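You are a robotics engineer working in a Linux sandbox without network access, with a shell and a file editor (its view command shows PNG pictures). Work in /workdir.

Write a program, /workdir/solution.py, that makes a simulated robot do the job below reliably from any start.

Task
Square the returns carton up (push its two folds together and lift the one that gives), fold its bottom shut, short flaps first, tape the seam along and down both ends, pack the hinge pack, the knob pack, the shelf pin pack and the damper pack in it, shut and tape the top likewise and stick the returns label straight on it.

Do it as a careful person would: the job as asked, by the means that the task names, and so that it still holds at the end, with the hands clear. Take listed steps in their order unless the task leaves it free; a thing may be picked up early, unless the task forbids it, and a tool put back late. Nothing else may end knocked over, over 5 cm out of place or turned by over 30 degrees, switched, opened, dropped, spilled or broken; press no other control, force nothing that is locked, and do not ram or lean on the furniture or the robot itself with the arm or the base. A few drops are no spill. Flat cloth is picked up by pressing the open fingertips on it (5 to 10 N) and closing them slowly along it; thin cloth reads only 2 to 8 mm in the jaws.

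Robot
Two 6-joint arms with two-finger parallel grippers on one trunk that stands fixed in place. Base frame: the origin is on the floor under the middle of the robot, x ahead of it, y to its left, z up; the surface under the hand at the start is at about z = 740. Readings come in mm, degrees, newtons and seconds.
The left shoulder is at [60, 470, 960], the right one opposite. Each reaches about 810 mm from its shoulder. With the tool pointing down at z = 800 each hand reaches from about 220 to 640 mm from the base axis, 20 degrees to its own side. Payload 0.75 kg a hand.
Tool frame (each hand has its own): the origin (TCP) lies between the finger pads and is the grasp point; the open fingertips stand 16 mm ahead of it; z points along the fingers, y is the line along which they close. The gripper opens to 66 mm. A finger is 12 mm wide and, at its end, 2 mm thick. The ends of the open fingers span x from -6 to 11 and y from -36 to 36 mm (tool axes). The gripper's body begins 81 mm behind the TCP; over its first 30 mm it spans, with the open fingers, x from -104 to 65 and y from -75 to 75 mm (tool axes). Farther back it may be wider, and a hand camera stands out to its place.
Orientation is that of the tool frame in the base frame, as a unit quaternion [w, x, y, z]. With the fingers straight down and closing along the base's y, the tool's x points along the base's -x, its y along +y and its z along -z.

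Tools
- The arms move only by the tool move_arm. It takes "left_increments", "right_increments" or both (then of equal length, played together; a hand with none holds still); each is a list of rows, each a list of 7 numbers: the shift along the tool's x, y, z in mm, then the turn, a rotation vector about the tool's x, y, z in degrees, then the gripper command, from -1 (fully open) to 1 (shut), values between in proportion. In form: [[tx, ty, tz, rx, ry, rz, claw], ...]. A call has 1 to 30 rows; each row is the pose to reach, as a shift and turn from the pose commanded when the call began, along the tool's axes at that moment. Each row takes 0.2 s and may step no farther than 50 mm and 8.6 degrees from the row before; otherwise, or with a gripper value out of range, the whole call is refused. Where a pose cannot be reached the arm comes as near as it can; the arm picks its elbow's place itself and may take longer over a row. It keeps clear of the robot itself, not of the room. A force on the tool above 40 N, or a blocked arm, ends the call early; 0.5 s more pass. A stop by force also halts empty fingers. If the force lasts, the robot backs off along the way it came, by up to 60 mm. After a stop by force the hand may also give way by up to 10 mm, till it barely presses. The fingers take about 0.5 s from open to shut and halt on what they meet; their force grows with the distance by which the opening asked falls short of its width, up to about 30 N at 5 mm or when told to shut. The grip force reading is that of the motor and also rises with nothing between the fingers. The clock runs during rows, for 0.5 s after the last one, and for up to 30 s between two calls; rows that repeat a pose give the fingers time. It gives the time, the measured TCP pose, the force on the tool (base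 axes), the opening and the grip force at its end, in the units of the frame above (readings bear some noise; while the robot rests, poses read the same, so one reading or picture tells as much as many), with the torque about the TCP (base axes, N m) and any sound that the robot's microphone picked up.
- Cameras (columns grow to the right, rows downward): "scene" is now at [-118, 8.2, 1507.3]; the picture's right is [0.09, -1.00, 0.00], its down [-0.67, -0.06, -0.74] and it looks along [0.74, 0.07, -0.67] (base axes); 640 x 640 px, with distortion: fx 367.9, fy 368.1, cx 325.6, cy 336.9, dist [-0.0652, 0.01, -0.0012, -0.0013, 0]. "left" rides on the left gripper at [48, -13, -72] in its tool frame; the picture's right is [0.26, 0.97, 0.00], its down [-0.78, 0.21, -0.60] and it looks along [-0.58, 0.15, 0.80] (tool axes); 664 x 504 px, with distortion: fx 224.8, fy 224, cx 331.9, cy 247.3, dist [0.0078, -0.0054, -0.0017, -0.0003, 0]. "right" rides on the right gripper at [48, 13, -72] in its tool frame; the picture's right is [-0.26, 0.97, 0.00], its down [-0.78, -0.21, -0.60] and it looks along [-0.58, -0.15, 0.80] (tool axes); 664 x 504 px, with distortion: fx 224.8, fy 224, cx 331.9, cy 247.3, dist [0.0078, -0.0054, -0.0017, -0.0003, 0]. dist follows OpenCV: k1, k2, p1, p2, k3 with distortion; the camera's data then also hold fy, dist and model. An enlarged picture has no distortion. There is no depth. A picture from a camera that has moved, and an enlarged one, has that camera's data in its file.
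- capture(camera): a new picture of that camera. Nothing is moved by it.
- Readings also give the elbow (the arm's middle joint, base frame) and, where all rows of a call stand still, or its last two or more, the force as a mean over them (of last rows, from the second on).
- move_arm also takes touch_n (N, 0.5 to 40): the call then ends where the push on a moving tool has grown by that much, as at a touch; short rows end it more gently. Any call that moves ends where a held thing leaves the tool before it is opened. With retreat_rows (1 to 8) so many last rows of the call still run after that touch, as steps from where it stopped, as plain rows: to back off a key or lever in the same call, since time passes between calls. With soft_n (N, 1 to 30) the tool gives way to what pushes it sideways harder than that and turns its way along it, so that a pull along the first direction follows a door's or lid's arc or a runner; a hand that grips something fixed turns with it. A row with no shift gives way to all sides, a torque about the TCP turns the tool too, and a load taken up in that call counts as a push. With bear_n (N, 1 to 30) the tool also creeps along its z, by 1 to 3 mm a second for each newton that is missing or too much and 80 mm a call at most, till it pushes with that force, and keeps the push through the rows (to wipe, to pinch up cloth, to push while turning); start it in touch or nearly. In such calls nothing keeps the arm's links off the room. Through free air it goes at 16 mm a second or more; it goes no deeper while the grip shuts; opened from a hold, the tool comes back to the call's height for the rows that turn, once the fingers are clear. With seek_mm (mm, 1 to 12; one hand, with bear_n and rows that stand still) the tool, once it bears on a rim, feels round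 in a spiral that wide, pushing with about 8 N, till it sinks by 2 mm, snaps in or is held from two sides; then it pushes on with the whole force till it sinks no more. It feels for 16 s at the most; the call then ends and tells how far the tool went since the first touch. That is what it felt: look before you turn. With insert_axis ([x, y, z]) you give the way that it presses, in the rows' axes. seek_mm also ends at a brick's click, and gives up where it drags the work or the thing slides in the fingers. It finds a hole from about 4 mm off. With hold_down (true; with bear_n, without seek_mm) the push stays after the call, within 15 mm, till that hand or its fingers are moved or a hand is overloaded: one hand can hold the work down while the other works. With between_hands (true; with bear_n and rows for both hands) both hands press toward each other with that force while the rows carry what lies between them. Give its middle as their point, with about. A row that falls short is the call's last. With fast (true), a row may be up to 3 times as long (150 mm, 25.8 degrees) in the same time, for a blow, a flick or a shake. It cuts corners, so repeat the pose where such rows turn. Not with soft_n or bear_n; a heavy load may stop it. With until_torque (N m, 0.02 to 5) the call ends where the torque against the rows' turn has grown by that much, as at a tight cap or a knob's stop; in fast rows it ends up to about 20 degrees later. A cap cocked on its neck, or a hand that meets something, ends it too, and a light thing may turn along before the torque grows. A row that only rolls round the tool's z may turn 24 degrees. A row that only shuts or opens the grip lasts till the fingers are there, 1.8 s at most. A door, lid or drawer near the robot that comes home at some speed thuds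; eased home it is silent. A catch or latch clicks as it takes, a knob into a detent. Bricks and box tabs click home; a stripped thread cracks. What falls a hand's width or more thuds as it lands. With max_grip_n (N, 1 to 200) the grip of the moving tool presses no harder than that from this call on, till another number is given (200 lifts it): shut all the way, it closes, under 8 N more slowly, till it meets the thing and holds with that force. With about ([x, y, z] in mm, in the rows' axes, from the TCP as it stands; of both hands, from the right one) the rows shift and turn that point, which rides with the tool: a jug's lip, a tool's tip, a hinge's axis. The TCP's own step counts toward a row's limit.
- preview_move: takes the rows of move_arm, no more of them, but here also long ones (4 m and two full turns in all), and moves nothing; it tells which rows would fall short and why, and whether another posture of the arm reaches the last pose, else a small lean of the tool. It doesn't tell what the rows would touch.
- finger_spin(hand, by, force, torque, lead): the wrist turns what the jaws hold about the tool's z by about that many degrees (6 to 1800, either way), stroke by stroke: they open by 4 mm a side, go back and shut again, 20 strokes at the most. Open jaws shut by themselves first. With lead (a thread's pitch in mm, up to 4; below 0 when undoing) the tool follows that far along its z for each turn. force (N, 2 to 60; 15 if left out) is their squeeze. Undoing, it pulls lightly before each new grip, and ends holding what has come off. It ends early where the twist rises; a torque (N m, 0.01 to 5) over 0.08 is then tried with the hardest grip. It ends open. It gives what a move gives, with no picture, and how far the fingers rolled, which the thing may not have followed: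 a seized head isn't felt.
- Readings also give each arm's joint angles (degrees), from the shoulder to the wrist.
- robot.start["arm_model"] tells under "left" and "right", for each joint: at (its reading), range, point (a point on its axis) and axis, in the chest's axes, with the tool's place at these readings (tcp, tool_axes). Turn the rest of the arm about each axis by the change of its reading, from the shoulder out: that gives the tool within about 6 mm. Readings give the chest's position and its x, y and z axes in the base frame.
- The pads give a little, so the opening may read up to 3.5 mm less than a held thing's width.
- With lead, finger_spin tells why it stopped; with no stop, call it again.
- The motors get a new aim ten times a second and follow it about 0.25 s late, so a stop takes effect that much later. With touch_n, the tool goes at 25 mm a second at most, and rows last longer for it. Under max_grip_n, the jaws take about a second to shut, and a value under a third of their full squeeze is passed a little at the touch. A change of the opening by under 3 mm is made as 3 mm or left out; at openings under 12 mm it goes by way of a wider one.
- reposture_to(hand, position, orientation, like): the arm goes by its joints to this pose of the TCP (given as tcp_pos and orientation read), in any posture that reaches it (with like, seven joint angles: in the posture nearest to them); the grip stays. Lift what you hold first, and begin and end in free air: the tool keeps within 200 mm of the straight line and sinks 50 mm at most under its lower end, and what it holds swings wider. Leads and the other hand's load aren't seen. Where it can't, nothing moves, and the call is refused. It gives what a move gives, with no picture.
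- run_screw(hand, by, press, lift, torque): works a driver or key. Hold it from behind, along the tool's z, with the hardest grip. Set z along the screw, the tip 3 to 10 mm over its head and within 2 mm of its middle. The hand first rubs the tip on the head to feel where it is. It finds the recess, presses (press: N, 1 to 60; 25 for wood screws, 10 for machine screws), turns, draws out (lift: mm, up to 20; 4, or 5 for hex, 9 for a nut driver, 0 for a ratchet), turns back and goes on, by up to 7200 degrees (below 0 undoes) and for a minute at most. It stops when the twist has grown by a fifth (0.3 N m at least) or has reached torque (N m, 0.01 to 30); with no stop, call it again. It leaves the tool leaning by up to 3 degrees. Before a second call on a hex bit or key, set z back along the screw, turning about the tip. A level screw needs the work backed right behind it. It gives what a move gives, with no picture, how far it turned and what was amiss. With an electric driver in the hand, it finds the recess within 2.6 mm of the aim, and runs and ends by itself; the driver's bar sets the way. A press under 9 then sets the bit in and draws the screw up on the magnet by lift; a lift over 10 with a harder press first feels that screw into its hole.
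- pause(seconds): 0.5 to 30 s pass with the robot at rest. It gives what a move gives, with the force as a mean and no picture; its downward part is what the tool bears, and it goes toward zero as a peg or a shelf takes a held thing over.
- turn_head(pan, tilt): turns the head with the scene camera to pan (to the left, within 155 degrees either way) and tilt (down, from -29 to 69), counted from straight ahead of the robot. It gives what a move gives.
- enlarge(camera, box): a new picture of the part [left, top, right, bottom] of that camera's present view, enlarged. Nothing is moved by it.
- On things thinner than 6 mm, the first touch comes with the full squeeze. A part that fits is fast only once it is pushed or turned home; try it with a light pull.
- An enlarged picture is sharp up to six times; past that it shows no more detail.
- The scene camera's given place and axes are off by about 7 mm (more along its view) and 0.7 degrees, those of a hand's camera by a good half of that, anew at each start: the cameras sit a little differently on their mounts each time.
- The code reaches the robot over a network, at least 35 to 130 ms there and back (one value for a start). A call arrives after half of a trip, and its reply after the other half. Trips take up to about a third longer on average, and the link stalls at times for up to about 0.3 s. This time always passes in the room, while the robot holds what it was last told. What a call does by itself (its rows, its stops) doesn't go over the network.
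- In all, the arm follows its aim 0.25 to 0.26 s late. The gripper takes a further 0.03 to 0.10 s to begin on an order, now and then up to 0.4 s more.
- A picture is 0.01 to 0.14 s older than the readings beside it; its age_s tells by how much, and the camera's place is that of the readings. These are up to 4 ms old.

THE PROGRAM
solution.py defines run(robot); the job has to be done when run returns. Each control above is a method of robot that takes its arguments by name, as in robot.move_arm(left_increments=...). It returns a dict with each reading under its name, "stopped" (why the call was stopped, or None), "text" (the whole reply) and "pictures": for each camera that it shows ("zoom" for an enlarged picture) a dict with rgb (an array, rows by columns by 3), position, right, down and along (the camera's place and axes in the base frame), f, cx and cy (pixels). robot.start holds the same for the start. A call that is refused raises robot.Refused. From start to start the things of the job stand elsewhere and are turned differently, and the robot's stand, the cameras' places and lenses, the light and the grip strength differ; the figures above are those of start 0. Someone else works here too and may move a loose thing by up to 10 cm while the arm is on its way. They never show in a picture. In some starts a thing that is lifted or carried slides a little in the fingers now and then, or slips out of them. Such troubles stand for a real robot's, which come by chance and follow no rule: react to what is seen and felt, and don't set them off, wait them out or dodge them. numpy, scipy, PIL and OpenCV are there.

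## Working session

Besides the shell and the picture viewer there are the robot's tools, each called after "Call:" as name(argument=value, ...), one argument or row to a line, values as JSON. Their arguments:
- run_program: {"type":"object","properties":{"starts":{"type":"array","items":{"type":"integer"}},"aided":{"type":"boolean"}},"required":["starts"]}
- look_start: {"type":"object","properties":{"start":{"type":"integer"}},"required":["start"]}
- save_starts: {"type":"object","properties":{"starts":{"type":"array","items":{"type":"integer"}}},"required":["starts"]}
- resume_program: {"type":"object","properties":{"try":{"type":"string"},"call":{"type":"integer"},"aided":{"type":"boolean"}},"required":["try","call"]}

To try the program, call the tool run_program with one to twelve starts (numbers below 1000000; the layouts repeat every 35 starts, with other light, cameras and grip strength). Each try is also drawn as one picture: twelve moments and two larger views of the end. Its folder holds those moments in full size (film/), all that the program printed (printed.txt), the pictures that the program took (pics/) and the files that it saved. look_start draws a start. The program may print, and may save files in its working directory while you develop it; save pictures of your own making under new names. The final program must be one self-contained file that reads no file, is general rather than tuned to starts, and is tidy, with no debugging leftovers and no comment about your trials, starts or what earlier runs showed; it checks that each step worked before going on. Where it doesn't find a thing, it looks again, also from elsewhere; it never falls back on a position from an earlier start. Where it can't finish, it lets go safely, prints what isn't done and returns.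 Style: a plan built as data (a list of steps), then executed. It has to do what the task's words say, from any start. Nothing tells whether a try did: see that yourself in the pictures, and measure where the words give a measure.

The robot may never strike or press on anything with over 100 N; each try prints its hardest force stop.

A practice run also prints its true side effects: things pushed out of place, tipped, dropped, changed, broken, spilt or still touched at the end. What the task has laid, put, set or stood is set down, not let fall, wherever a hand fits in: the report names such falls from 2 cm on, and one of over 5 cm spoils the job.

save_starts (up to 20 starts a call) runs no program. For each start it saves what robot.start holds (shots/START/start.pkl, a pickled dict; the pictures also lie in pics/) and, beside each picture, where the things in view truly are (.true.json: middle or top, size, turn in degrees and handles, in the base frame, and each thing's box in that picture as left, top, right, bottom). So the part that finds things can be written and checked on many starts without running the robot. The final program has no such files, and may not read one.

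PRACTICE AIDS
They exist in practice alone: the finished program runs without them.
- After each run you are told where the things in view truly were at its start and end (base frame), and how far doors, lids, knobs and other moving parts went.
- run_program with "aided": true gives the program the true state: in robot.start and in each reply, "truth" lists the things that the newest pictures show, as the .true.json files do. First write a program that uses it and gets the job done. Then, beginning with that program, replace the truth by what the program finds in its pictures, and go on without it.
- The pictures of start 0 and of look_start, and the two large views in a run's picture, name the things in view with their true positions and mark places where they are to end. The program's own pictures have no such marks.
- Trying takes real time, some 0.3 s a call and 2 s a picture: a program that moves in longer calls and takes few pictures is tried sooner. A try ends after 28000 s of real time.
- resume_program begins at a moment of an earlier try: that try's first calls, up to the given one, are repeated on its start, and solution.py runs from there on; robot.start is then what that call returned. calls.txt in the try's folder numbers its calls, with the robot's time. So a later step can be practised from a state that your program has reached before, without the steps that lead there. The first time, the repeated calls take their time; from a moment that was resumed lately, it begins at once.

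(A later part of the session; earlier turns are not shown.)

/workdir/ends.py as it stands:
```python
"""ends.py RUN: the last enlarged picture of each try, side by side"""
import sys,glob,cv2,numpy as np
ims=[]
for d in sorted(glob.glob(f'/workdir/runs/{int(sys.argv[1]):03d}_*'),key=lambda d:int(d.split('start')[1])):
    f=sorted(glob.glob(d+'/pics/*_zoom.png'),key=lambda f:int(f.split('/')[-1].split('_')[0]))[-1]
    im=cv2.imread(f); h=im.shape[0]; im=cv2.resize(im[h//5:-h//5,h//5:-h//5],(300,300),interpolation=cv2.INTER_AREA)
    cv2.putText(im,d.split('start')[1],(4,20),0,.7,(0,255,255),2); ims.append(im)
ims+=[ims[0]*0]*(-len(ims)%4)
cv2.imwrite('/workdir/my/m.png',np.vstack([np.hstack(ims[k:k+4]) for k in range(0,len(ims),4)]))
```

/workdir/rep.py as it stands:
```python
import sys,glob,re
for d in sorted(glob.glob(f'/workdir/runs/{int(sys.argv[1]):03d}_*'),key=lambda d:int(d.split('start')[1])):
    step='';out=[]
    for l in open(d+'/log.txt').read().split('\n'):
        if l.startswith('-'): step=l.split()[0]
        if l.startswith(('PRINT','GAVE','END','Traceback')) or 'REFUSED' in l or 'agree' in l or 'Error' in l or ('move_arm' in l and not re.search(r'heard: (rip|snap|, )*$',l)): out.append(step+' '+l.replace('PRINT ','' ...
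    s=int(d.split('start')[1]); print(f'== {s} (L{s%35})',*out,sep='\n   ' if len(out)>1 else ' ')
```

Call:
run_program(
  starts=[215,219,223,225,226,227,228,230,231,234,235,237],
)

```text
start 215: the program ran to its end; ended at 1311 s after 573 calls; force stops 0; side effects: none; picture: runs/080_start215/film.png
truly, at the start (base frame, mm): returns carton middle [417.0, -259.0, 742.0], turned -61.0 degrees; hinge pack middle [401.0, -61.0, 759.0], turned -106.0 degrees; returns carton inside top [378.0, -280.0, 828.0], turned -61.0 degrees; knob pack middle [385.0, 107.0, 758.0], turned 51.0 degrees; shelf pin pack middle [579.0, -103.0, 755.0], turned -94.0 degrees; damper pack middle [585.0, -16.0, 756.0], turned -90.0 degrees; returns label middle [665.0, -126.0, 815.0], turned -84.0 degrees; returns carton front bottom flap middle [335.0, -304.0, 742.0], turned to 0.0 degrees (shut 90.0, open 0.0); returns carton back bottom flap middle [417.0, -453.0, 752.0], turned to 0.0 degrees (shut 90.0, open 0.0); returns carton left bottom flap middle [321.0, -271.0, 749.0], turned to 0.0 degrees (shut 90.0, open 0.0); returns carton back wall middle [499.0, -408.0, 752.0], turned to 178.0 degrees (shut 90.0, open 0.0); returns carton left wall middle [400.0, -228.0, 749.0], turned to 2.0 degrees (shut 90.0, open 0.0); returns carton front top flap middle [499.0, -214.0, 742.0], turned to 0.0 degrees (shut 90.0, open 0.0); returns carton back top flap middle [581.0, -362.0, 752.0], turned to 0.0 degrees (shut 90.0, open 0.0); returns carton left top flap middle [479.0, -185.0, 749.0], turned to 0.0 degrees (shut 90.0, open 0.0); red tape gun middle [474.0, -726.0, 769.0], turned 10.0 degrees
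truly, at the end (base frame, mm): returns carton middle [462.0, -27.0, 792.0], turned -87.0 degrees; returns label middle [421.0, -36.0, 845.0], turned 2.0 degrees; red tape gun middle [476.0, -723.0, 769.0], turned 12.0 degrees
truly, parts that move: returns carton front bottom flap turns from 90 (shut) to 0 (open) degrees: 0 at the start, -0.6 to 90.3 on the way, 90 at the end; returns carton back bottom flap turns from 90 (shut) to 0 (open) degrees: 0 at the start, -1 to 90.3 on the way, 90 at the end; returns carton left bottom flap turns from 90 (shut) to 0 (open) degrees: 0 at the start, 0 to 103.8 on the way, 89.7 at the end; returns carton back wall turns from 90 (shut) to 0 (open) degrees: 178 at the start, 61.2 to 178 on the way, 92.3 at the end; returns carton left wall turns from 90 (shut) to 0 (open) degrees: 2 at the start, 2 to 118.8 on the way, 87.7 at the end; returns carton front top flap turns from 90 (shut) to 0 (open) degrees: 0 at the start, 0 to 90.3 on the way, 90.3 at the end; returns carton back top flap turns from 90 (shut) to 0 (open) degrees: 0 at the start, -2.7 to 90.3 on the way, 90.2 at the end; returns carton left top flap turns from 90 (shut) to 0 (open) degrees: 0 at the start, 0 to 104.7 on the way, 90 at the end
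make room for the carton: the hinge pack has been moved
fold the far long flap of the top over them: a move ended early (stopped in row 9 (left hand): the held thing left the tool; the commanded pose is now the measured one)

start 219: the program ran to its end; ended at 1123 s after 490 calls; force stops 0; side effects: none; picture: runs/080_start219/film.png
truly, at the start (base frame, mm): returns carton middle [427.0, -63.0, 742.0], turned -107.0 degrees; hinge pack middle [273.0, 87.0, 759.0], turned -94.0 degrees; returns carton inside top [385.0, -50.0, 828.0], turned -107.0 degrees; knob pack middle [321.0, 217.0, 758.0], turned 163.0 degrees; shelf pin pack middle [447.0, 145.0, 755.0], turned -165.0 degrees; damper pack middle [484.0, 280.0, 756.0], turned 73.0 degrees; returns label middle [606.0, 58.0, 815.0], turned -73.0 degrees; returns carton left bottom flap middle [351.0, -3.0, 749.0], turned to 0.0 degrees (shut 90.0, open 0.0); returns carton front bottom flap middle [337.0, -36.0, 742.0], turned to 0.0 degrees (shut 90.0, open 0.0); returns carton left wall middle [437.0, -30.0, 749.0], turned to 2.0 degrees (shut 90.0, open 0.0); returns carton back bottom flap middle [288.0, -198.0, 752.0], turned to 0.0 degrees (shut 90.0, open 0.0); returns carton back wall middle [378.0, -226.0, 752.0], turned to 178.0 degrees (shut 90.0, open 0.0); returns carton left top flap middle [523.0, -56.0, 749.0], turned to 0.0 degrees (shut 90.0, open 0.0); returns carton front top flap middle [517.0, -90.0, 742.0], turned to 0.0 degrees (shut 90.0, open 0.0); label feeder middle [631.0, 66.0, 777.0], turned -73.0 degrees; returns carton back top flap middle [468.0, -253.0, 752.0], turned to 0.0 degrees (shut 90.0, open 0.0)
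truly, at the end (base frame, mm): returns carton middle [440.0, -65.0, 792.0], turned -34.0 degrees; returns label middle [375.0, -177.0, 845.0], turned -123.0 degrees; red tape gun middle [430.0, -576.0, 769.0], turned 10.0 degrees; returns carton back top flap middle [373.0, -177.0, 843.0], turned to 90.2 degrees (shut 90.0, open 0.0); returns carton right top flap middle [459.0, -184.0, 839.0], turned to 89.9 degrees (shut 90.0, open 0.0); returns carton back wall middle [349.0, -213.0, 792.0], turned to 92.3 degrees (shut 90.0, open 0.0); returns carton right wall middle [496.0, -207.0, 792.0], turned to 87.7 degrees (shut 90.0, open 0.0)
truly, parts that move: returns carton left bottom flap turns from 90 (shut) to 0 (open) degrees: 0 at the start, 0 to 103.6 on the way, 89.7 at the end; returns carton front bottom flap turns from 90 (shut) to 0 (open) degrees: 0 at the start, -1.4 to 90.3 on the way, 90 at the end; returns carton left wall turns from 90 (shut) to 0 (open) degrees: 2 at the start, 2 to 118.1 on the way, 87.7 at the end; returns carton back bottom flap turns from 90 (shut) to 0 (open) degrees: 0 at the start, -1.5 to 90.3 on the way, 90 at the end; returns carton back wall turns from 90 (shut) to 0 (open) degrees: 178 at the start, 61.9 to 178 on the way, 92.3 at the end; returns carton left top flap turns from 90 (shut) to 0 (open) degrees: 0 at the start, 0 to 104.3 on the way, 89.9 at the end; returns carton front top flap turns from 90 (shut) to 0 (open) degrees: 0 at the start, 0 to 90.3 on the way, 90.2 at the end; returns carton back top flap turns from 90 (shut) to 0 (open) degrees: 0 at the start, -2 to 90.3 on the way, 90.2 at the end

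start 223: the program ran to its end; ended at 1113 s after 490 calls; force stops 0; side effects: none; picture: runs/080_start223/film.png
truly, at the start (base frame, mm): returns carton middle [486.0, -124.0, 742.0], turned -99.0 degrees; hinge pack middle [321.0, 13.0, 759.0], turned -86.0 degrees; returns carton inside top [442.0, -117.0, 828.0], turned -99.0 degrees; knob pack middle [351.0, 191.0, 758.0], turned -166.0 degrees; shelf pin pack middle [440.0, 84.0, 755.0], turned -26.0 degrees; damper pack middle [477.0, 260.0, 756.0], turned 0.0 degrees; returns label middle [602.0, 153.0, 815.0], turned -96.0 degrees; returns carton front bottom flap middle [393.0, -109.0, 742.0], turned to 0.0 degrees (shut 90.0, open 0.0); returns carton left bottom flap middle [403.0, -75.0, 749.0], turned to 0.0 degrees (shut 90.0, open 0.0); returns carton back bottom flap middle [367.0, -277.0, 752.0], turned to 0.0 degrees (shut 90.0, open 0.0); returns carton left wall middle [492.0, -89.0, 749.0], turned to 2.0 degrees (shut 90.0, open 0.0); returns carton back wall middle [460.0, -292.0, 752.0], turned to 178.0 degrees (shut 90.0, open 0.0); returns carton left top flap middle [580.0, -103.0, 749.0], turned to 0.0 degrees (shut 90.0, open 0.0); returns carton front top flap middle [579.0, -139.0, 742.0], turned to 0.0 degrees (shut 90.0, open 0.0); label feeder middle [628.0, 150.0, 777.0], turned -96.0 degrees; returns carton back top flap middle [552.0, -306.0, 752.0], turned to 0.0 degrees (shut 90.0, open 0.0)
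truly, at the end (base frame, mm): returns carton middle [449.0, -69.0, 792.0], turned -35.0 degrees; returns label middle [428.0, -106.0, 845.0], turned -123.0 degrees; red tape gun middle [469.0, -576.0, 769.0], turned 10.0 degrees; returns carton back top flap middle [379.0, -180.0, 843.0], turned to 90.2 degrees (shut 90.0, open 0.0); returns carton right top flap middle [465.0, -189.0, 839.0], turned to 90.0 degrees (shut 90.0, open 0.0); returns carton back wall middle [354.0, -215.0, 792.0], turned to 92.3 degrees (shut 90.0, open 0.0); returns carton right wall middle [501.0, -212.0, 792.0], turned to 87.7 degrees (shut 90.0, open 0.0)
truly, parts that move: returns carton front bottom flap turns from 90 (shut) to 0 (open) degrees: 0 at the start, -1.4 to 90.3 on the way, 90 at the end; returns carton left bottom flap turns from 90 (shut) to 0 (open) degrees: 0 at the start, 0 to 103.5 on the way, 89.7 at the end; returns carton back bottom flap turns from 90 (shut) to 0 (open) degrees: 0 at the start, -1.4 to 90.3 on the way, 90 at the end; returns carton left wall turns from 90 (shut) to 0 (open) degrees: 2 at the start, 2 to 118.9 on the way, 87.7 at the end; returns carton back wall turns from 90 (shut) to 0 (open) degrees: 178 at the start, 61.1 to 178 on the way, 92.3 at the end; returns carton left top flap turns from 90 (shut) to 0 (open) degrees: 0 at the start, 0 to 104.2 on the way, 90 at the end; returns carton front top flap turns from 90 (shut) to 0 (open) degrees: 0 at the start, 0 to 90.3 on the way, 90.3 at the end; returns carton back top flap turns from 90 (shut) to 0 (open) degrees: 0 at the start, -2.8 to 90.3 on the way, 90.2 at the end

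start 225: the program ran to its end; ended at 1210 s after 543 calls; force stops 0; side effects: none; picture: runs/080_start225/film.png
truly, at the start (base frame, mm): hinge pack middle [298.0, 24.0, 759.0], turned 43.0 degrees; returns carton inside top [340.0, -274.0, 828.0], turned -78.0 degrees; knob pack middle [320.0, 229.0, 758.0], turned 104.0 degrees; shelf pin pack middle [487.0, -63.0, 755.0], turned -124.0 degrees; damper pack middle [478.0, 41.0, 756.0], turned -57.0 degrees; returns label middle [580.0, 35.0, 815.0], turned -90.0 degrees; returns carton front bottom flap middle [291.0, -285.0, 742.0], turned to 0.0 degrees (shut 90.0, open 0.0); returns carton left bottom flap middle [288.0, -250.0, 749.0], turned to 0.0 degrees (shut 90.0, open 0.0); returns carton back bottom flap middle [328.0, -451.0, 752.0], turned to 0.0 degrees (shut 90.0, open 0.0); returns carton left wall middle [376.0, -230.0, 749.0], turned to 2.0 degrees (shut 90.0, open 0.0); returns carton back wall middle [420.0, -430.0, 752.0], turned to 178.0 degrees (shut 90.0, open 0.0); returns carton left top flap middle [463.0, -211.0, 749.0], turned to 0.0 degrees (shut 90.0, open 0.0); returns carton front top flap middle [475.0, -244.0, 742.0], turned to 0.0 degrees (shut 90.0, open 0.0); returns carton back top flap middle [511.0, -410.0, 752.0], turned to 0.0 degrees (shut 90.0, open 0.0); red tape gun middle [424.0, -676.0, 769.0], turned 10.0 degrees
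truly, at the end (base frame, mm): returns carton middle [447.0, -71.0, 792.0], turned -36.0 degrees; returns label middle [423.0, -110.0, 845.0], turned -124.0 degrees; returns carton back top flap middle [376.0, -180.0, 843.0], turned to 90.2 degrees (shut 90.0, open 0.0); returns carton right top flap middle [462.0, -190.0, 839.0], turned to 90.0 degrees (shut 90.0, open 0.0); red tape gun middle [421.0, -679.0, 769.0], turned 9.0 degrees; returns carton back wall middle [351.0, -215.0, 792.0], turned to 92.3 degrees (shut 90.0, open 0.0); returns carton right wall middle [498.0, -214.0, 792.0], turned to 87.7 degrees (shut 90.0, open 0.0)
truly, parts that move: returns carton front bottom flap turns from 90 (shut) to 0 (open) degrees: 0 at the start, -1.5 to 90.3 on the way, 90 at the end; returns carton left bottom flap turns from 90 (shut) to 0 (open) degrees: 0 at the start, -0.1 to 103.1 on the way, 89.7 at the end; returns carton back bottom flap turns from 90 (shut) to 0 (open) degrees: 0 at the start, -1.5 to 90.3 on the way, 90 at the end; returns carton left wall turns from 90 (shut) to 0 (open) degrees: 2 at the start, 2 to 119 on the way, 87.7 at the end; returns carton back wall turns from 90 (shut) to 0 (open) degrees: 178 at the start, 61 to 178 on the way, 92.3 at the end; returns carton left top flap turns from 90 (shut) to 0 (open) degrees: 0 at the start, 0 to 104.5 on the way, 90 at the end; returns carton front top flap turns from 90 (shut) to 0 (open) degrees: 0 at the start, 0 to 90.3 on the way, 90.3 at the end; returns carton back top flap turns from 90 (shut) to 0 (open) degrees: 0 at the start, -1.8 to 90.3 on the way, 90.2 at the end
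pack the knob pack: a move ended early (stopped in row 4 (left hand): the held thing left the tool; the commanded pose is now the measured one)

start 226: the program ran to its end; ended at 1097 s after 483 calls; force stops 0; side effects: none; picture: runs/080_start226/film.png
truly, at the start (base frame, mm): hinge pack middle [331.0, 198.0, 759.0], turned -109.0 degrees; returns carton inside top [323.0, -166.0, 828.0], turned -91.0 degrees; knob pack middle [517.0, 273.0, 758.0], turned -74.0 degrees; shelf pin pack middle [397.0, 35.0, 755.0], turned 154.0 degrees; damper pack middle [271.0, 331.0, 756.0], turned -16.0 degrees; returns label middle [582.0, 135.0, 815.0], turned -124.0 degrees; returns carton left wall middle [368.0, -132.0, 749.0], turned to 2.0 degrees (shut 90.0, open 0.0); returns carton left top flap middle [458.0, -133.0, 749.0], turned to 0.0 degrees (shut 90.0, open 0.0); returns carton front top flap middle [461.0, -168.0, 742.0], turned to 0.0 degrees (shut 90.0, open 0.0); returns carton left bottom flap middle [278.0, -130.0, 749.0], turned to 0.0 degrees (shut 90.0, open 0.0); returns carton front bottom flap middle [274.0, -166.0, 742.0], turned to 0.0 degrees (shut 90.0, open 0.0); returns carton back wall middle [365.0, -337.0, 752.0], turned to 178.0 degrees (shut 90.0, open 0.0); returns carton back top flap middle [459.0, -338.0, 752.0], turned to 0.0 degrees (shut 90.0, open 0.0); returns carton back bottom flap middle [271.0, -335.0, 752.0], turned to 0.0 degrees (shut 90.0, open 0.0); carton leaflet middle [781.0, -231.0, 873.0], turned -72.0 degrees; red tape gun middle [424.0, -576.0, 769.0], turned 10.0 degrees
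truly, at the end (base frame, mm): returns carton middle [446.0, -64.0, 792.0], turned -33.0 degrees; returns label middle [424.0, -106.0, 845.0], turned -123.0 degrees; red tape gun middle [421.0, -575.0, 769.0], turned 11.0 degrees; returns carton back top flap middle [380.0, -177.0, 843.0], turned to 90.1 degrees (shut 90.0, open 0.0); returns carton right top flap middle [466.0, -183.0, 839.0], turned to 90.0 degrees (shut 90.0, open 0.0); returns carton back wall middle [356.0, -213.0, 792.0], turned to 92.3 degrees (shut 90.0, open 0.0); returns carton right wall middle [503.0, -206.0, 792.0], turned to 87.7 degrees (shut 90.0, open 0.0)
truly, parts that move: returns carton left wall turns from 90 (shut) to 0 (open) degrees: 2 at the start, 2 to 118.9 on the way, 87.7 at the end; returns carton left top flap turns from 90 (shut) to 0 (open) degrees: 0 at the start, 0 to 104.4 on the way, 90 at the end; returns carton front top flap turns from 90 (shut) to 0 (open) degrees: 0 at the start, 0 to 90.3 on the way, 90.3 at the end; returns carton left bottom flap turns from 90 (shut) to 0 (open) degrees: 0 at the start, 0 to 104.7 on the way, 89.7 at the end; returns carton front bottom flap turns from 90 (shut) to 0 (open) degrees: 0 at the start, -1 to 90.3 on the way, 90 at the end; returns carton back wall turns from 90 (shut) to 0 (open) degrees: 178 at the start, 61.1 to 178 on the way, 92.3 at the end; returns carton back top flap turns from 90 (shut) to 0 (open) degrees: 0 at the start, -1.5 to 90.3 on the way, 90.1 at the end; returns carton back bottom flap turns from 90 (shut) to 0 (open) degrees: 0 at the start, -1.1 to 90.3 on the way, 90 at the end
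turn the top's seam toward the tape gun: a move ended early (right hand out of reach, approached as far as the arm can)

start 227: the program ran to its end; ended at 1107 s after 494 calls; force stops 0; side effects: none; picture: runs/080_start227/film.png
truly, at the start (base frame, mm): hinge pack middle [374.0, 34.0, 759.0], turned -102.0 degrees; returns carton inside top [399.0, -259.0, 828.0], turned -86.0 degrees; knob pack middle [332.0, 242.0, 758.0], turned -101.0 degrees; shelf pin pack middle [494.0, -69.0, 755.0], turned -160.0 degrees; damper pack middle [466.0, 185.0, 756.0], turned 137.0 degrees; returns label middle [539.0, 64.0, 815.0], turned -94.0 degrees; returns carton left wall middle [441.0, -220.0, 749.0], turned to 2.0 degrees (shut 90.0, open 0.0); returns carton left bottom flap middle [351.0, -227.0, 749.0], turned to 0.0 degrees (shut 90.0, open 0.0); returns carton front bottom flap middle [350.0, -262.0, 742.0], turned to 0.0 degrees (shut 90.0, open 0.0); returns carton left top flap middle [530.0, -214.0, 749.0], turned to 0.0 degrees (shut 90.0, open 0.0); returns carton front top flap middle [537.0, -248.0, 742.0], turned to 0.0 degrees (shut 90.0, open 0.0); returns carton back wall middle [456.0, -425.0, 752.0], turned to 178.0 degrees (shut 90.0, open 0.0); returns carton back bottom flap middle [362.0, -432.0, 752.0], turned to 0.0 degrees (shut 90.0, open 0.0); returns carton back top flap middle [550.0, -418.0, 752.0], turned to 0.0 degrees (shut 90.0, open 0.0); carton leaflet middle [776.0, -195.0, 873.0], turned -99.0 degrees; label feeder middle [565.0, 63.0, 777.0], turned -94.0 degrees
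truly, at the end (base frame, mm): returns carton middle [436.0, -63.0, 792.0], turned -34.0 degrees; returns label middle [413.0, -102.0, 845.0], turned -124.0 degrees; red tape gun middle [423.0, -625.0, 769.0], turned 11.0 degrees; returns carton back top flap middle [368.0, -174.0, 843.0], turned to 90.2 degrees (shut 90.0, open 0.0); returns carton right top flap middle [454.0, -182.0, 839.0], turned to 90.0 degrees (shut 90.0, open 0.0); returns carton back wall middle [344.0, -210.0, 792.0], turned to 92.2 degrees (shut 90.0, open 0.0); returns carton right wall middle [491.0, -205.0, 792.0], turned to 87.8 degrees (shut 90.0, open 0.0)
truly, parts that move: returns carton left wall turns from 90 (shut) to 0 (open) degrees: 2 at the start, 2 to 120.2 on the way, 87.8 at the end; returns carton left bottom flap turns from 90 (shut) to 0 (open) degrees: 0 at the start, 0 to 103.4 on the way, 89.7 at the end; returns carton front bottom flap turns from 90 (shut) to 0 (open) degrees: 0 at the start, -0.6 to 90.3 on the way, 90 at the end; returns carton left top flap turns from 90 (shut) to 0 (open) degrees: 0 at the start, 0 to 104.5 on the way, 90 at the end; returns carton front top flap turns from 90 (shut) to 0 (open) degrees: 0 at the start, 0 to 90.3 on the way, 90.3 at the end; returns carton back wall turns from 90 (shut) to 0 (open) degrees: 178 at the start, 59.8 to 178 on the way, 92.2 at the end; returns carton back bottom flap turns from 90 (shut) to 0 (open) degrees: 0 at the start, -0.8 to 90.3 on the way, 90 at the end; returns carton back top flap turns from 90 (shut) to 0 (open) degrees: 0 at the start, -1.4 to 90.3 on the way, 90.2 at the end

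start 228: the program ran to its end; ended at 1198 s after 535 calls; force stops 1, the hardest at 43 N; side effects: none; picture: runs/080_start228/film.png
truly, at the start (base frame, mm): returns carton middle [381.0, -175.0, 742.0], turned -83.0 degrees; hinge pack middle [309.0, 39.0, 759.0], turned -56.0 degrees; returns carton inside top [336.0, -180.0, 828.0], turned -83.0 degrees; knob pack middle [304.0, 246.0, 758.0], turned 48.0 degrees; shelf pin pack middle [565.0, -82.0, 755.0], turned -104.0 degrees; damper pack middle [450.0, 114.0, 756.0], turned -118.0 degrees; returns label middle [572.0, 127.0, 815.0], turned -122.0 degrees; returns carton back wall middle [401.0, -343.0, 752.0], turned to 178.0 degrees (shut 90.0, open 0.0); returns carton back bottom flap middle [308.0, -355.0, 752.0], turned to 0.0 degrees (shut 90.0, open 0.0); returns carton back top flap middle [495.0, -332.0, 752.0], turned to 0.0 degrees (shut 90.0, open 0.0); returns carton left wall middle [376.0, -140.0, 749.0], turned to 2.0 degrees (shut 90.0, open 0.0); returns carton front bottom flap middle [288.0, -186.0, 742.0], turned to 0.0 degrees (shut 90.0, open 0.0); returns carton front top flap middle [474.0, -163.0, 742.0], turned to 0.0 degrees (shut 90.0, open 0.0); returns carton left bottom flap middle [287.0, -151.0, 749.0], turned to 0.0 degrees (shut 90.0, open 0.0); returns carton left top flap middle [466.0, -129.0, 749.0], turned to 0.0 degrees (shut 90.0, open 0.0); red tape gun middle [424.0, -626.0, 769.0], turned 10.0 degrees
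truly, at the end (base frame, mm): returns carton middle [445.0, -67.0, 792.0], turned -35.0 degrees; returns label middle [421.0, -107.0, 845.0], turned -124.0 degrees; red tape gun middle [417.0, -628.0, 769.0], turned 10.0 degrees; returns carton back top flap middle [376.0, -177.0, 843.0], turned to 90.1 degrees (shut 90.0, open 0.0); returns carton right top flap middle [462.0, -186.0, 839.0], turned to 90.0 degrees (shut 90.0, open 0.0); returns carton back wall middle [351.0, -213.0, 792.0], turned to 92.3 degrees (shut 90.0, open 0.0); returns carton right wall middle [498.0, -209.0, 792.0], turned to 87.7 degrees (shut 90.0, open 0.0)
truly, parts that move: returns carton back wall turns from 90 (shut) to 0 (open) degrees: 178 at the start, 61.6 to 178 on the way, 92.3 at the end; returns carton back bottom flap turns from 90 (shut) to 0 (open) degrees: 0 at the start, -0.7 to 90.3 on the way, 90 at the end; returns carton back top flap turns from 90 (shut) to 0 (open) degrees: 0 at the start, -1.9 to 90.3 on the way, 90.1 at the end; returns carton left wall turns from 90 (shut) to 0 (open) degrees: 2 at the start, 2 to 118.4 on the way, 87.7 at the end; returns carton front bottom flap turns from 90 (shut) to 0 (open) degrees: 0 at the start, -0.7 to 90.3 on the way, 90 at the end; returns carton front top flap turns from 90 (shut) to 0 (open) degrees: 0 at the start, 0 to 90.3 on the way, 90.3 at the end; returns carton left bottom flap turns from 90 (shut) to 0 (open) degrees: 0 at the start, 0 to 107 on the way, 89.7 at the end; returns carton left top flap turns from 90 (shut) to 0 (open) degrees: 0 at the start, 0 to 104.2 on the way, 90 at the end
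make room for the carton: a move ended early (stopped in row 6 (left hand): the force on the tool passed its limit at 43 N (the readings are from after the stop); the commanded pose is now the measured one)

start 230: the program ran to its end; ended at 1125 s after 501 calls; force stops 0; side effects: none; picture: runs/080_start230/film.png
truly, at the start (base frame, mm): returns carton middle [371.0, -180.0, 742.0], turned -76.0 degrees; hinge pack middle [352.0, 13.0, 759.0], turned 86.0 degrees; returns carton inside top [327.0, -191.0, 828.0], turned -76.0 degrees; knob pack middle [385.0, 140.0, 758.0], turned -179.0 degrees; shelf pin pack middle [465.0, 53.0, 755.0], turned -97.0 degrees; damper pack middle [517.0, 197.0, 756.0], turned 100.0 degrees; returns label middle [614.0, 41.0, 815.0], turned -119.0 degrees; returns carton left wall middle [362.0, -146.0, 749.0], turned to 2.0 degrees (shut 90.0, open 0.0); returns carton left bottom flap middle [275.0, -167.0, 749.0], turned to 0.0 degrees (shut 90.0, open 0.0); returns carton front bottom flap middle [279.0, -202.0, 742.0], turned to 0.0 degrees (shut 90.0, open 0.0); returns carton left top flap middle [449.0, -124.0, 749.0], turned to 0.0 degrees (shut 90.0, open 0.0); returns carton front top flap middle [462.0, -157.0, 742.0], turned to 0.0 degrees (shut 90.0, open 0.0); returns carton back wall middle [412.0, -345.0, 752.0], turned to 178.0 degrees (shut 90.0, open 0.0); returns carton back bottom flap middle [321.0, -367.0, 752.0], turned to 0.0 degrees (shut 90.0, open 0.0); returns carton back top flap middle [503.0, -322.0, 752.0], turned to 0.0 degrees (shut 90.0, open 0.0); label feeder middle [636.0, 28.0, 777.0], turned -119.0 degrees
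truly, at the end (base frame, mm): returns carton middle [441.0, -65.0, 792.0], turned -34.0 degrees; returns label middle [420.0, -104.0, 845.0], turned -124.0 degrees; returns carton back top flap middle [374.0, -177.0, 843.0], turned to 90.2 degrees (shut 90.0, open 0.0); returns carton right top flap middle [460.0, -184.0, 839.0], turned to 90.0 degrees (shut 90.0, open 0.0); returns carton back wall middle [350.0, -213.0, 792.0], turned to 92.3 degrees (shut 90.0, open 0.0); red tape gun middle [471.0, -676.0, 769.0], turned 10.0 degrees; returns carton right wall middle [497.0, -206.0, 792.0], turned to 87.7 degrees (shut 90.0, open 0.0)
truly, parts that move: returns carton left wall turns from 90 (shut) to 0 (open) degrees: 2 at the start, 2 to 117.9 on the way, 87.7 at the end; returns carton left bottom flap turns from 90 (shut) to 0 (open) degrees: 0 at the start, 0 to 103.6 on the way, 89.7 at the end; returns carton front bottom flap turns from 90 (shut) to 0 (open) degrees: 0 at the start, -1 to 90.3 on the way, 90 at the end; returns carton left top flap turns from 90 (shut) to 0 (open) degrees: 0 at the start, 0 to 104.4 on the way, 90 at the end; returns carton front top flap turns from 90 (shut) to 0 (open) degrees: 0 at the start, 0 to 90.3 on the way, 90.3 at the end; returns carton back wall turns from 90 (shut) to 0 (open) degrees: 178 at the start, 62.1 to 178 on the way, 92.3 at the end; returns carton back bottom flap turns from 90 (shut) to 0 (open) degrees: 0 at the start, -1.1 to 90.3 on the way, 90 at the end; returns carton back top flap turns from 90 (shut) to 0 (open) degrees: 0 at the start, -1.8 to 90.3 on the way, 90.2 at the end

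start 231: the program ran to its end; ended at 1218 s after 528 calls; force stops 0; side effects: none; picture: runs/080_start231/film.png
truly, at the start (base frame, mm): returns carton middle [486.0, -244.0, 742.0], turned -83.0 degrees; hinge pack middle [342.0, 124.0, 759.0], turned 56.0 degrees; returns carton inside top [442.0, -249.0, 828.0], turned -83.0 degrees; knob pack middle [417.0, 272.0, 758.0], turned -34.0 degrees; shelf pin pack middle [391.0, -52.0, 755.0], turned -128.0 degrees; damper pack middle [479.0, 49.0, 756.0], turned -91.0 degrees; returns label middle [563.0, 121.0, 815.0], turned -91.0 degrees; returns carton left bottom flap middle [392.0, -220.0, 749.0], turned to 0.0 degrees (shut 90.0, open 0.0); returns carton front bottom flap middle [393.0, -256.0, 742.0], turned to 0.0 degrees (shut 90.0, open 0.0); returns carton left wall middle [481.0, -209.0, 749.0], turned to 2.0 degrees (shut 90.0, open 0.0); returns carton back bottom flap middle [415.0, -424.0, 752.0], turned to 0.0 degrees (shut 90.0, open 0.0); returns carton left top flap middle [571.0, -197.0, 749.0], turned to 0.0 degrees (shut 90.0, open 0.0); returns carton back wall middle [508.0, -412.0, 752.0], turned to 178.0 degrees (shut 90.0, open 0.0); returns carton front top flap middle [579.0, -231.0, 742.0], turned to 0.0 degrees (shut 90.0, open 0.0); label feeder middle [589.0, 121.0, 777.0], turned -91.0 degrees; returns carton back top flap middle [601.0, -400.0, 752.0], turned to 0.0 degrees (shut 90.0, open 0.0)
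truly, at the end (base frame, mm): returns carton middle [445.0, -68.0, 792.0], turned -35.0 degrees; returns label middle [423.0, -108.0, 845.0], turned -123.0 degrees; returns carton back top flap middle [376.0, -179.0, 843.0], turned to 90.2 degrees (shut 90.0, open 0.0); red tape gun middle [480.0, -630.0, 769.0], turned 10.0 degrees; returns carton right top flap middle [462.0, -188.0, 839.0], turned to 90.0 degrees (shut 90.0, open 0.0); returns carton back wall middle [352.0, -215.0, 792.0], turned to 92.3 degrees (shut 90.0, open 0.0); returns carton right wall middle [499.0, -211.0, 792.0], turned to 87.7 degrees (shut 90.0, open 0.0)
truly, parts that move: returns carton left bottom flap turns from 90 (shut) to 0 (open) degrees: 0 at the start, 0 to 103.3 on the way, 89.7 at the end; returns carton front bottom flap turns from 90 (shut) to 0 (open) degrees: 0 at the start, -1.5 to 90.3 on the way, 90 at the end; returns carton left wall turns from 90 (shut) to 0 (open) degrees: 2 at the start, 2 to 118.5 on the way, 87.7 at the end; returns carton back bottom flap turns from 90 (shut) to 0 (open) degrees: 0 at the start, -1.5 to 90.3 on the way, 90 at the end; returns carton left top flap turns from 90 (shut) to 0 (open) degrees: 0 at the start, 0 to 104.6 on the way, 90 at the end; returns carton back wall turns from 90 (shut) to 0 (open) degrees: 178 at the start, 61.5 to 178 on the way, 92.3 at the end; returns carton front top flap turns from 90 (shut) to 0 (open) degrees: 0 at the start, 0 to 90.3 on the way, 90.3 at the end; returns carton back top flap turns from 90 (shut) to 0 (open) degrees: 0 at the start, -1.5 to 90.3 on the way, 90.2 at the end

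start 234: the program ran to its end; ended at 1110 s after 489 calls; force stops 0; side effects: none; picture: runs/080_start234/film.png
truly, at the start (base frame, mm): returns carton middle [358.0, -131.0, 742.0], turned -85.0 degrees; hinge pack middle [489.0, 161.0, 759.0], turned 171.0 degrees; returns carton inside top [313.0, -135.0, 828.0], turned -85.0 degrees; knob pack middle [352.0, 173.0, 758.0], turned 129.0 degrees; shelf pin pack middle [400.0, 44.0, 755.0], turned -95.0 degrees; damper pack middle [505.0, 301.0, 756.0], turned 153.0 degrees; returns label middle [622.0, 116.0, 815.0], turned -116.0 degrees; returns carton left bottom flap middle [265.0, -104.0, 749.0], turned to 0.0 degrees (shut 90.0, open 0.0); returns carton left wall middle [355.0, -96.0, 749.0], turned to 2.0 degrees (shut 90.0, open 0.0); returns carton front bottom flap middle [264.0, -139.0, 742.0], turned to 0.0 degrees (shut 90.0, open 0.0); returns carton left top flap middle [444.0, -89.0, 749.0], turned to 0.0 degrees (shut 90.0, open 0.0); returns carton front top flap middle [451.0, -123.0, 742.0], turned to 0.0 degrees (shut 90.0, open 0.0); returns carton back bottom flap middle [279.0, -308.0, 752.0], turned to 0.0 degrees (shut 90.0, open 0.0); label feeder middle [645.0, 104.0, 777.0], turned -116.0 degrees; returns carton back wall middle [372.0, -300.0, 752.0], turned to 178.0 degrees (shut 90.0, open 0.0); returns carton back top flap middle [466.0, -292.0, 752.0], turned to 0.0 degrees (shut 90.0, open 0.0)
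truly, at the end (base frame, mm): returns carton middle [444.0, -67.0, 792.0], turned -35.0 degrees; returns label middle [420.0, -110.0, 845.0], turned -125.0 degrees; red tape gun middle [480.0, -571.0, 769.0], turned 11.0 degrees; returns carton back top flap middle [375.0, -178.0, 843.0], turned to 90.1 degrees (shut 90.0, open 0.0); returns carton right top flap middle [461.0, -187.0, 839.0], turned to 90.0 degrees (shut 90.0, open 0.0); returns carton back wall middle [351.0, -214.0, 792.0], turned to 92.3 degrees (shut 90.0, open 0.0); returns carton right wall middle [498.0, -210.0, 792.0], turned to 87.7 degrees (shut 90.0, open 0.0)
truly, parts that move: returns carton left bottom flap turns from 90 (shut) to 0 (open) degrees: 0 at the start, 0 to 103.4 on the way, 89.7 at the end; returns carton left wall turns from 90 (shut) to 0 (open) degrees: 2 at the start, 2 to 118 on the way, 87.7 at the end; returns carton front bottom flap turns from 90 (shut) to 0 (open) degrees: 0 at the start, -1.4 to 90.3 on the way, 90 at the end; returns carton left top flap turns from 90 (shut) to 0 (open) degrees: 0 at the start, 0 to 105 on the way, 90 at the end; returns carton front top flap turns from 90 (shut) to 0 (open) degrees: 0 at the start, 0 to 90.3 on the way, 90.3 at the end; returns carton back bottom flap turns from 90 (shut) to 0 (open) degrees: 0 at the start, -1.5 to 90.3 on the way, 90 at the end; returns carton back wall turns from 90 (shut) to 0 (open) degrees: 178 at the start, 62 to 178 on the way, 92.3 at the end; returns carton back top flap turns from 90 (shut) to 0 (open) degrees: 0 at the start, -2 to 90.3 on the way, 90.1 at the end

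start 235: the program ran to its end; ended at 1095 s after 489 calls; force stops 0; side effects: none; picture: runs/080_start235/film.png
truly, at the start (base frame, mm): returns carton middle [321.0, -170.0, 742.0], turned -75.0 degrees; hinge pack middle [276.0, 35.0, 759.0], turned -70.0 degrees; returns carton inside top [278.0, -181.0, 828.0], turned -75.0 degrees; knob pack middle [312.0, 173.0, 758.0], turned -3.0 degrees; shelf pin pack middle [429.0, 71.0, 755.0], turned -174.0 degrees; damper pack middle [462.0, 157.0, 756.0], turned -100.0 degrees; returns label middle [565.0, 138.0, 815.0], turned -103.0 degrees; returns carton left wall middle [312.0, -136.0, 749.0], turned to 2.0 degrees (shut 90.0, open 0.0); returns carton left bottom flap middle [225.0, -159.0, 749.0], turned to 0.0 degrees (shut 90.0, open 0.0); returns carton left top flap middle [399.0, -112.0, 749.0], turned to 0.0 degrees (shut 90.0, open 0.0); returns carton front bottom flap middle [230.0, -194.0, 742.0], turned to 0.0 degrees (shut 90.0, open 0.0); returns carton front top flap middle [411.0, -145.0, 742.0], turned to 0.0 degrees (shut 90.0, open 0.0); returns carton back wall middle [366.0, -334.0, 752.0], turned to 178.0 degrees (shut 90.0, open 0.0); returns carton back bottom flap middle [275.0, -358.0, 752.0], turned to 0.0 degrees (shut 90.0, open 0.0); returns carton back top flap middle [456.0, -309.0, 752.0], turned to 0.0 degrees (shut 90.0, open 0.0); label feeder middle [590.0, 132.0, 777.0], turned -103.0 degrees
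truly, at the end (base frame, mm): returns carton middle [442.0, -70.0, 792.0], turned -34.0 degrees; returns label middle [419.0, -110.0, 845.0], turned -124.0 degrees; red tape gun middle [420.0, -627.0, 769.0], turned 10.0 degrees; returns carton back top flap middle [374.0, -181.0, 843.0], turned to 90.2 degrees (shut 90.0, open 0.0); returns carton right top flap middle [460.0, -189.0, 839.0], turned to 90.0 degrees (shut 90.0, open 0.0); returns carton back wall middle [349.0, -217.0, 792.0], turned to 92.3 degrees (shut 90.0, open 0.0); returns carton right wall middle [496.0, -212.0, 792.0], turned to 87.7 degrees (shut 90.0, open 0.0)
truly, parts that move: returns carton left wall turns from 90 (shut) to 0 (open) degrees: 2 at the start, 2 to 118.7 on the way, 87.7 at the end; returns carton left bottom flap turns from 90 (shut) to 0 (open) degrees: 0 at the start, 0 to 103.4 on the way, 89.7 at the end; returns carton left top flap turns from 90 (shut) to 0 (open) degrees: 0 at the start, 0 to 104.4 on the way, 90 at the end; returns carton front bottom flap turns from 90 (shut) to 0 (open) degrees: 0 at the start, -1.1 to 90.3 on the way, 90 at the end; returns carton front top flap turns from 90 (shut) to 0 (open) degrees: 0 at the start, 0 to 90.3 on the way, 90.3 at the end; returns carton back wall turns from 90 (shut) to 0 (open) degrees: 178 at the start, 61.3 to 178 on the way, 92.3 at the end; returns carton back bottom flap turns from 90 (shut) to 0 (open) degrees: 0 at the start, -1.4 to 90.3 on the way, 90 at the end; returns carton back top flap turns from 90 (shut) to 0 (open) degrees: 0 at the start, -2.1 to 90.3 on the way, 90.2 at the end

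start 237: the program ran to its end; ended at 1141 s after 500 calls; force stops 0; side effects: none; picture: runs/080_start237/film.png
truly, at the start (base frame, mm): returns carton middle [450.0, -165.0, 742.0], turned -90.0 degrees; hinge pack middle [341.0, 58.0, 759.0], turned 10.0 degrees; returns carton inside top [405.0, -165.0, 828.0], turned -90.0 degrees; knob pack middle [365.0, 248.0, 758.0], turned 156.0 degrees; shelf pin pack middle [478.0, 8.0, 755.0], turned 34.0 degrees; damper pack middle [466.0, 160.0, 756.0], turned 163.0 degrees; returns label middle [595.0, 80.0, 815.0], turned -90.0 degrees; returns carton left bottom flap middle [360.0, -130.0, 749.0], turned to 0.0 degrees (shut 90.0, open 0.0); returns carton front bottom flap middle [356.0, -165.0, 742.0], turned to 0.0 degrees (shut 90.0, open 0.0); returns carton left wall middle [450.0, -130.0, 749.0], turned to 2.0 degrees (shut 90.0, open 0.0); returns carton back bottom flap middle [356.0, -335.0, 752.0], turned to 0.0 degrees (shut 90.0, open 0.0); returns carton left top flap middle [540.0, -130.0, 749.0], turned to 0.0 degrees (shut 90.0, open 0.0); returns carton back wall middle [450.0, -335.0, 752.0], turned to 178.0 degrees (shut 90.0, open 0.0); returns carton front top flap middle [544.0, -165.0, 742.0], turned to 0.0 degrees (shut 90.0, open 0.0); returns carton back top flap middle [544.0, -335.0, 752.0], turned to 0.0 degrees (shut 90.0, open 0.0); label feeder middle [621.0, 80.0, 777.0], turned -90.0 degrees
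truly, at the end (base frame, mm): returns carton middle [444.0, -64.0, 792.0], turned -34.0 degrees; returns label middle [422.0, -103.0, 845.0], turned -123.0 degrees; red tape gun middle [469.0, -626.0, 769.0], turned 11.0 degrees; returns carton back top flap middle [376.0, -176.0, 843.0], turned to 90.1 degrees (shut 90.0, open 0.0); returns carton right top flap middle [462.0, -183.0, 839.0], turned to 90.0 degrees (shut 90.0, open 0.0); returns carton back wall middle [352.0, -212.0, 792.0], turned to 92.3 degrees (shut 90.0, open 0.0); returns carton right wall middle [499.0, -206.0, 792.0], turned to 87.7 degrees (shut 90.0, open 0.0)
truly, parts that move: returns carton left bottom flap turns from 90 (shut) to 0 (open) degrees: 0 at the start, 0 to 104.8 on the way, 89.7 at the end; returns carton front bottom flap turns from 90 (shut) to 0 (open) degrees: 0 at the start, -1.1 to 90.3 on the way, 90 at the end; returns carton left wall turns from 90 (shut) to 0 (open) degrees: 2 at the start, 2 to 118.9 on the way, 87.7 at the end; returns carton back bottom flap turns from 90 (shut) to 0 (open) degrees: 0 at the start, -0.8 to 90.3 on the way, 90 at the end; returns carton left top flap turns from 90 (shut) to 0 (open) degrees: 0 at the start, 0 to 104.5 on the way, 90 at the end; returns carton back wall turns from 90 (shut) to 0 (open) degrees: 178 at the start, 61.1 to 178 on the way, 92.3 at the end; returns carton front top flap turns from 90 (shut) to 0 (open) degrees: 0 at the start, 0 to 90.3 on the way, 90.3 at the end; returns carton back top flap turns from 90 (shut) to 0 (open) degrees: 0 at the start, -2.6 to 90.3 on the way, 90.1 at the end
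```

```bash
cd /workdir && ls runs | tail -20 && python3 ends.py 80; python3 rep.py 80
```

```text
072_start176
073_start183
074_start184
075_start186
076_start183
077_start180
078_start176
079_start186
080_start215
080_start219
080_start223
080_start225
080_start226
080_start227
080_start228
080_start230
080_start231
080_start234
080_start235
080_start237
== 215 (L5)
   -1 make room for the carton: the hinge pack has been moved
   -18 #400 move_arm: stopped in row 9 (left hand): the held thing left the tool; the commanded pose is now the measured one
   -18 fold the far long flap of the top over them: a move ended early (stopped in row 9 (left hand): the held thing left the tool; the c
   -24 END #573 t1311
== 219 (L9) -24 END #490 t1123
== 223 (L13) -24 END #490 t1113
== 225 (L15)
   -14 #317 move_arm: stopped in row 4 (left hand): the held thing left the tool; the commanded pose is now the measured one
   -14 pack the knob pack: a move ended early (stopped in row 4 (left hand): the held thing left the tool; the commanded pose is now the 
   -24 END #543 t1210
== 226 (L16)
   -21 #367 move_arm: right hand out of reach, approached as far as the arm can: row 11 (row 11: the arm can't take that pose from this p
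   -21 turn the top's seam toward the tape gun: a move ended early (right hand out of reach, approached as far as the arm can)
   -24 END #483 t1097
== 227 (L17) -24 END #494 t1107
== 228 (L18)
   -1 #79 move_arm: stopped in row 6 (left hand): the force on the tool passed its limit at 43 N (the readings are from after the stop);
   -1 make room for the carton: a move ended early (stopped in row 6 (left hand): the force on the tool passed its limit at 43 N (the re
   -24 END #535 t1198
== 230 (L20) -24 END #501 t1125
== 231 (L21) -24 END #528 t1218
== 234 (L24) -24 END #489 t1110
== 235 (L25) -24 END #489 t1095
== 237 (L27) -24 END #500 t1141
```

View /workdir/my/m.png

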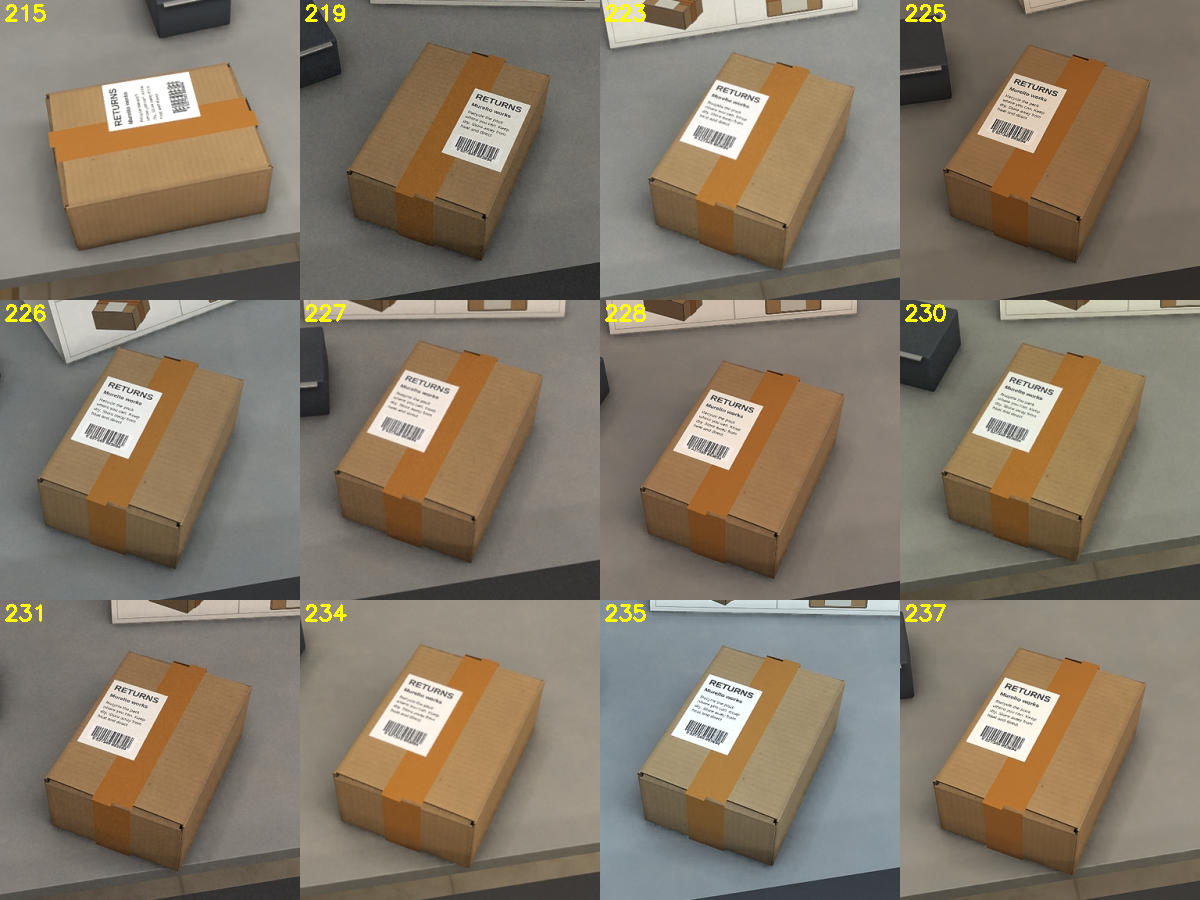

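```bash
cd /workdir && ls runs/080_start215 runs/080_start215/film | head -60; cat ends.py; wc -l prog/*
```

```text
runs/080_start215:
calls.pkl
calls.txt
film
film.png
log.txt
mark_0.pkl
mark_1.pkl
mark_10.pkl
mark_11.pkl
mark_12.pkl
mark_13.pkl
mark_14.pkl
mark_15.pkl
mark_16.pkl
mark_17.pkl
mark_18.pkl
mark_19.pkl
mark_2.pkl
mark_20.pkl
mark_21.pkl
mark_22.pkl
mark_23.pkl
mark_24.pkl
mark_25.pkl
mark_3.pkl
mark_4.pkl
mark_5.pkl
mark_6.pkl
mark_7.pkl
mark_8.pkl
mark_9.pkl
pics
printed.txt
sees.pkl
solution.py
views.pkl

runs/080_start215/film:
00_0s.png
01_35s.png
02_83s.png
03_158s.png
04_230s.png
05_322s.png
06_450s.png
07_621s.png
08_808s.png
09_1003s.png
10_1172s.png
11_1311s.png
"""ends.py RUN: the last enlarged picture of each try, side by side"""
import sys,glob,cv2,numpy as np
ims=[]
for d in sorted(glob.glob(f'/workdir/runs/{int(sys.argv[1]):03d}_*'),key=lambda d:int(d.split('start')[1])):
    f=sorted(glob.glob(d+'/pics/*_zoom.png'),key=lambda f:int(f.split('/')[-1].split('_')[0]))[-1]
    im=cv2.imread(f); h=im.shape[0]; im=cv2.resize(im[h//5:-h//5,h//5:-h//5],(300,300),interpolation=cv2.INTER_AREA)
    cv2.putText(im,d.split('start')[1],(4,20),0,.7,(0,255,255),2); ims.append(im)
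ims+=[ims[0]*0]*(-len(ims)%4)
cv2.imwrite('/workdir/my/m.png',np.vstack([np.hstack(ims[k:k+4]) for k in range(0,len(ims),4)]))
  150 prog/00_geometry.py
  164 prog/10_arm.py
  212 prog/20_vision.py
  120 prog/30_things.py
  242 prog/40_rig.py
  179 prog/50_job.py
  254 prog/60_carry.py
  319 prog/70_carton.py
  295 prog/80_tape.py
   94 prog/90_plan.py
 2029 total
```

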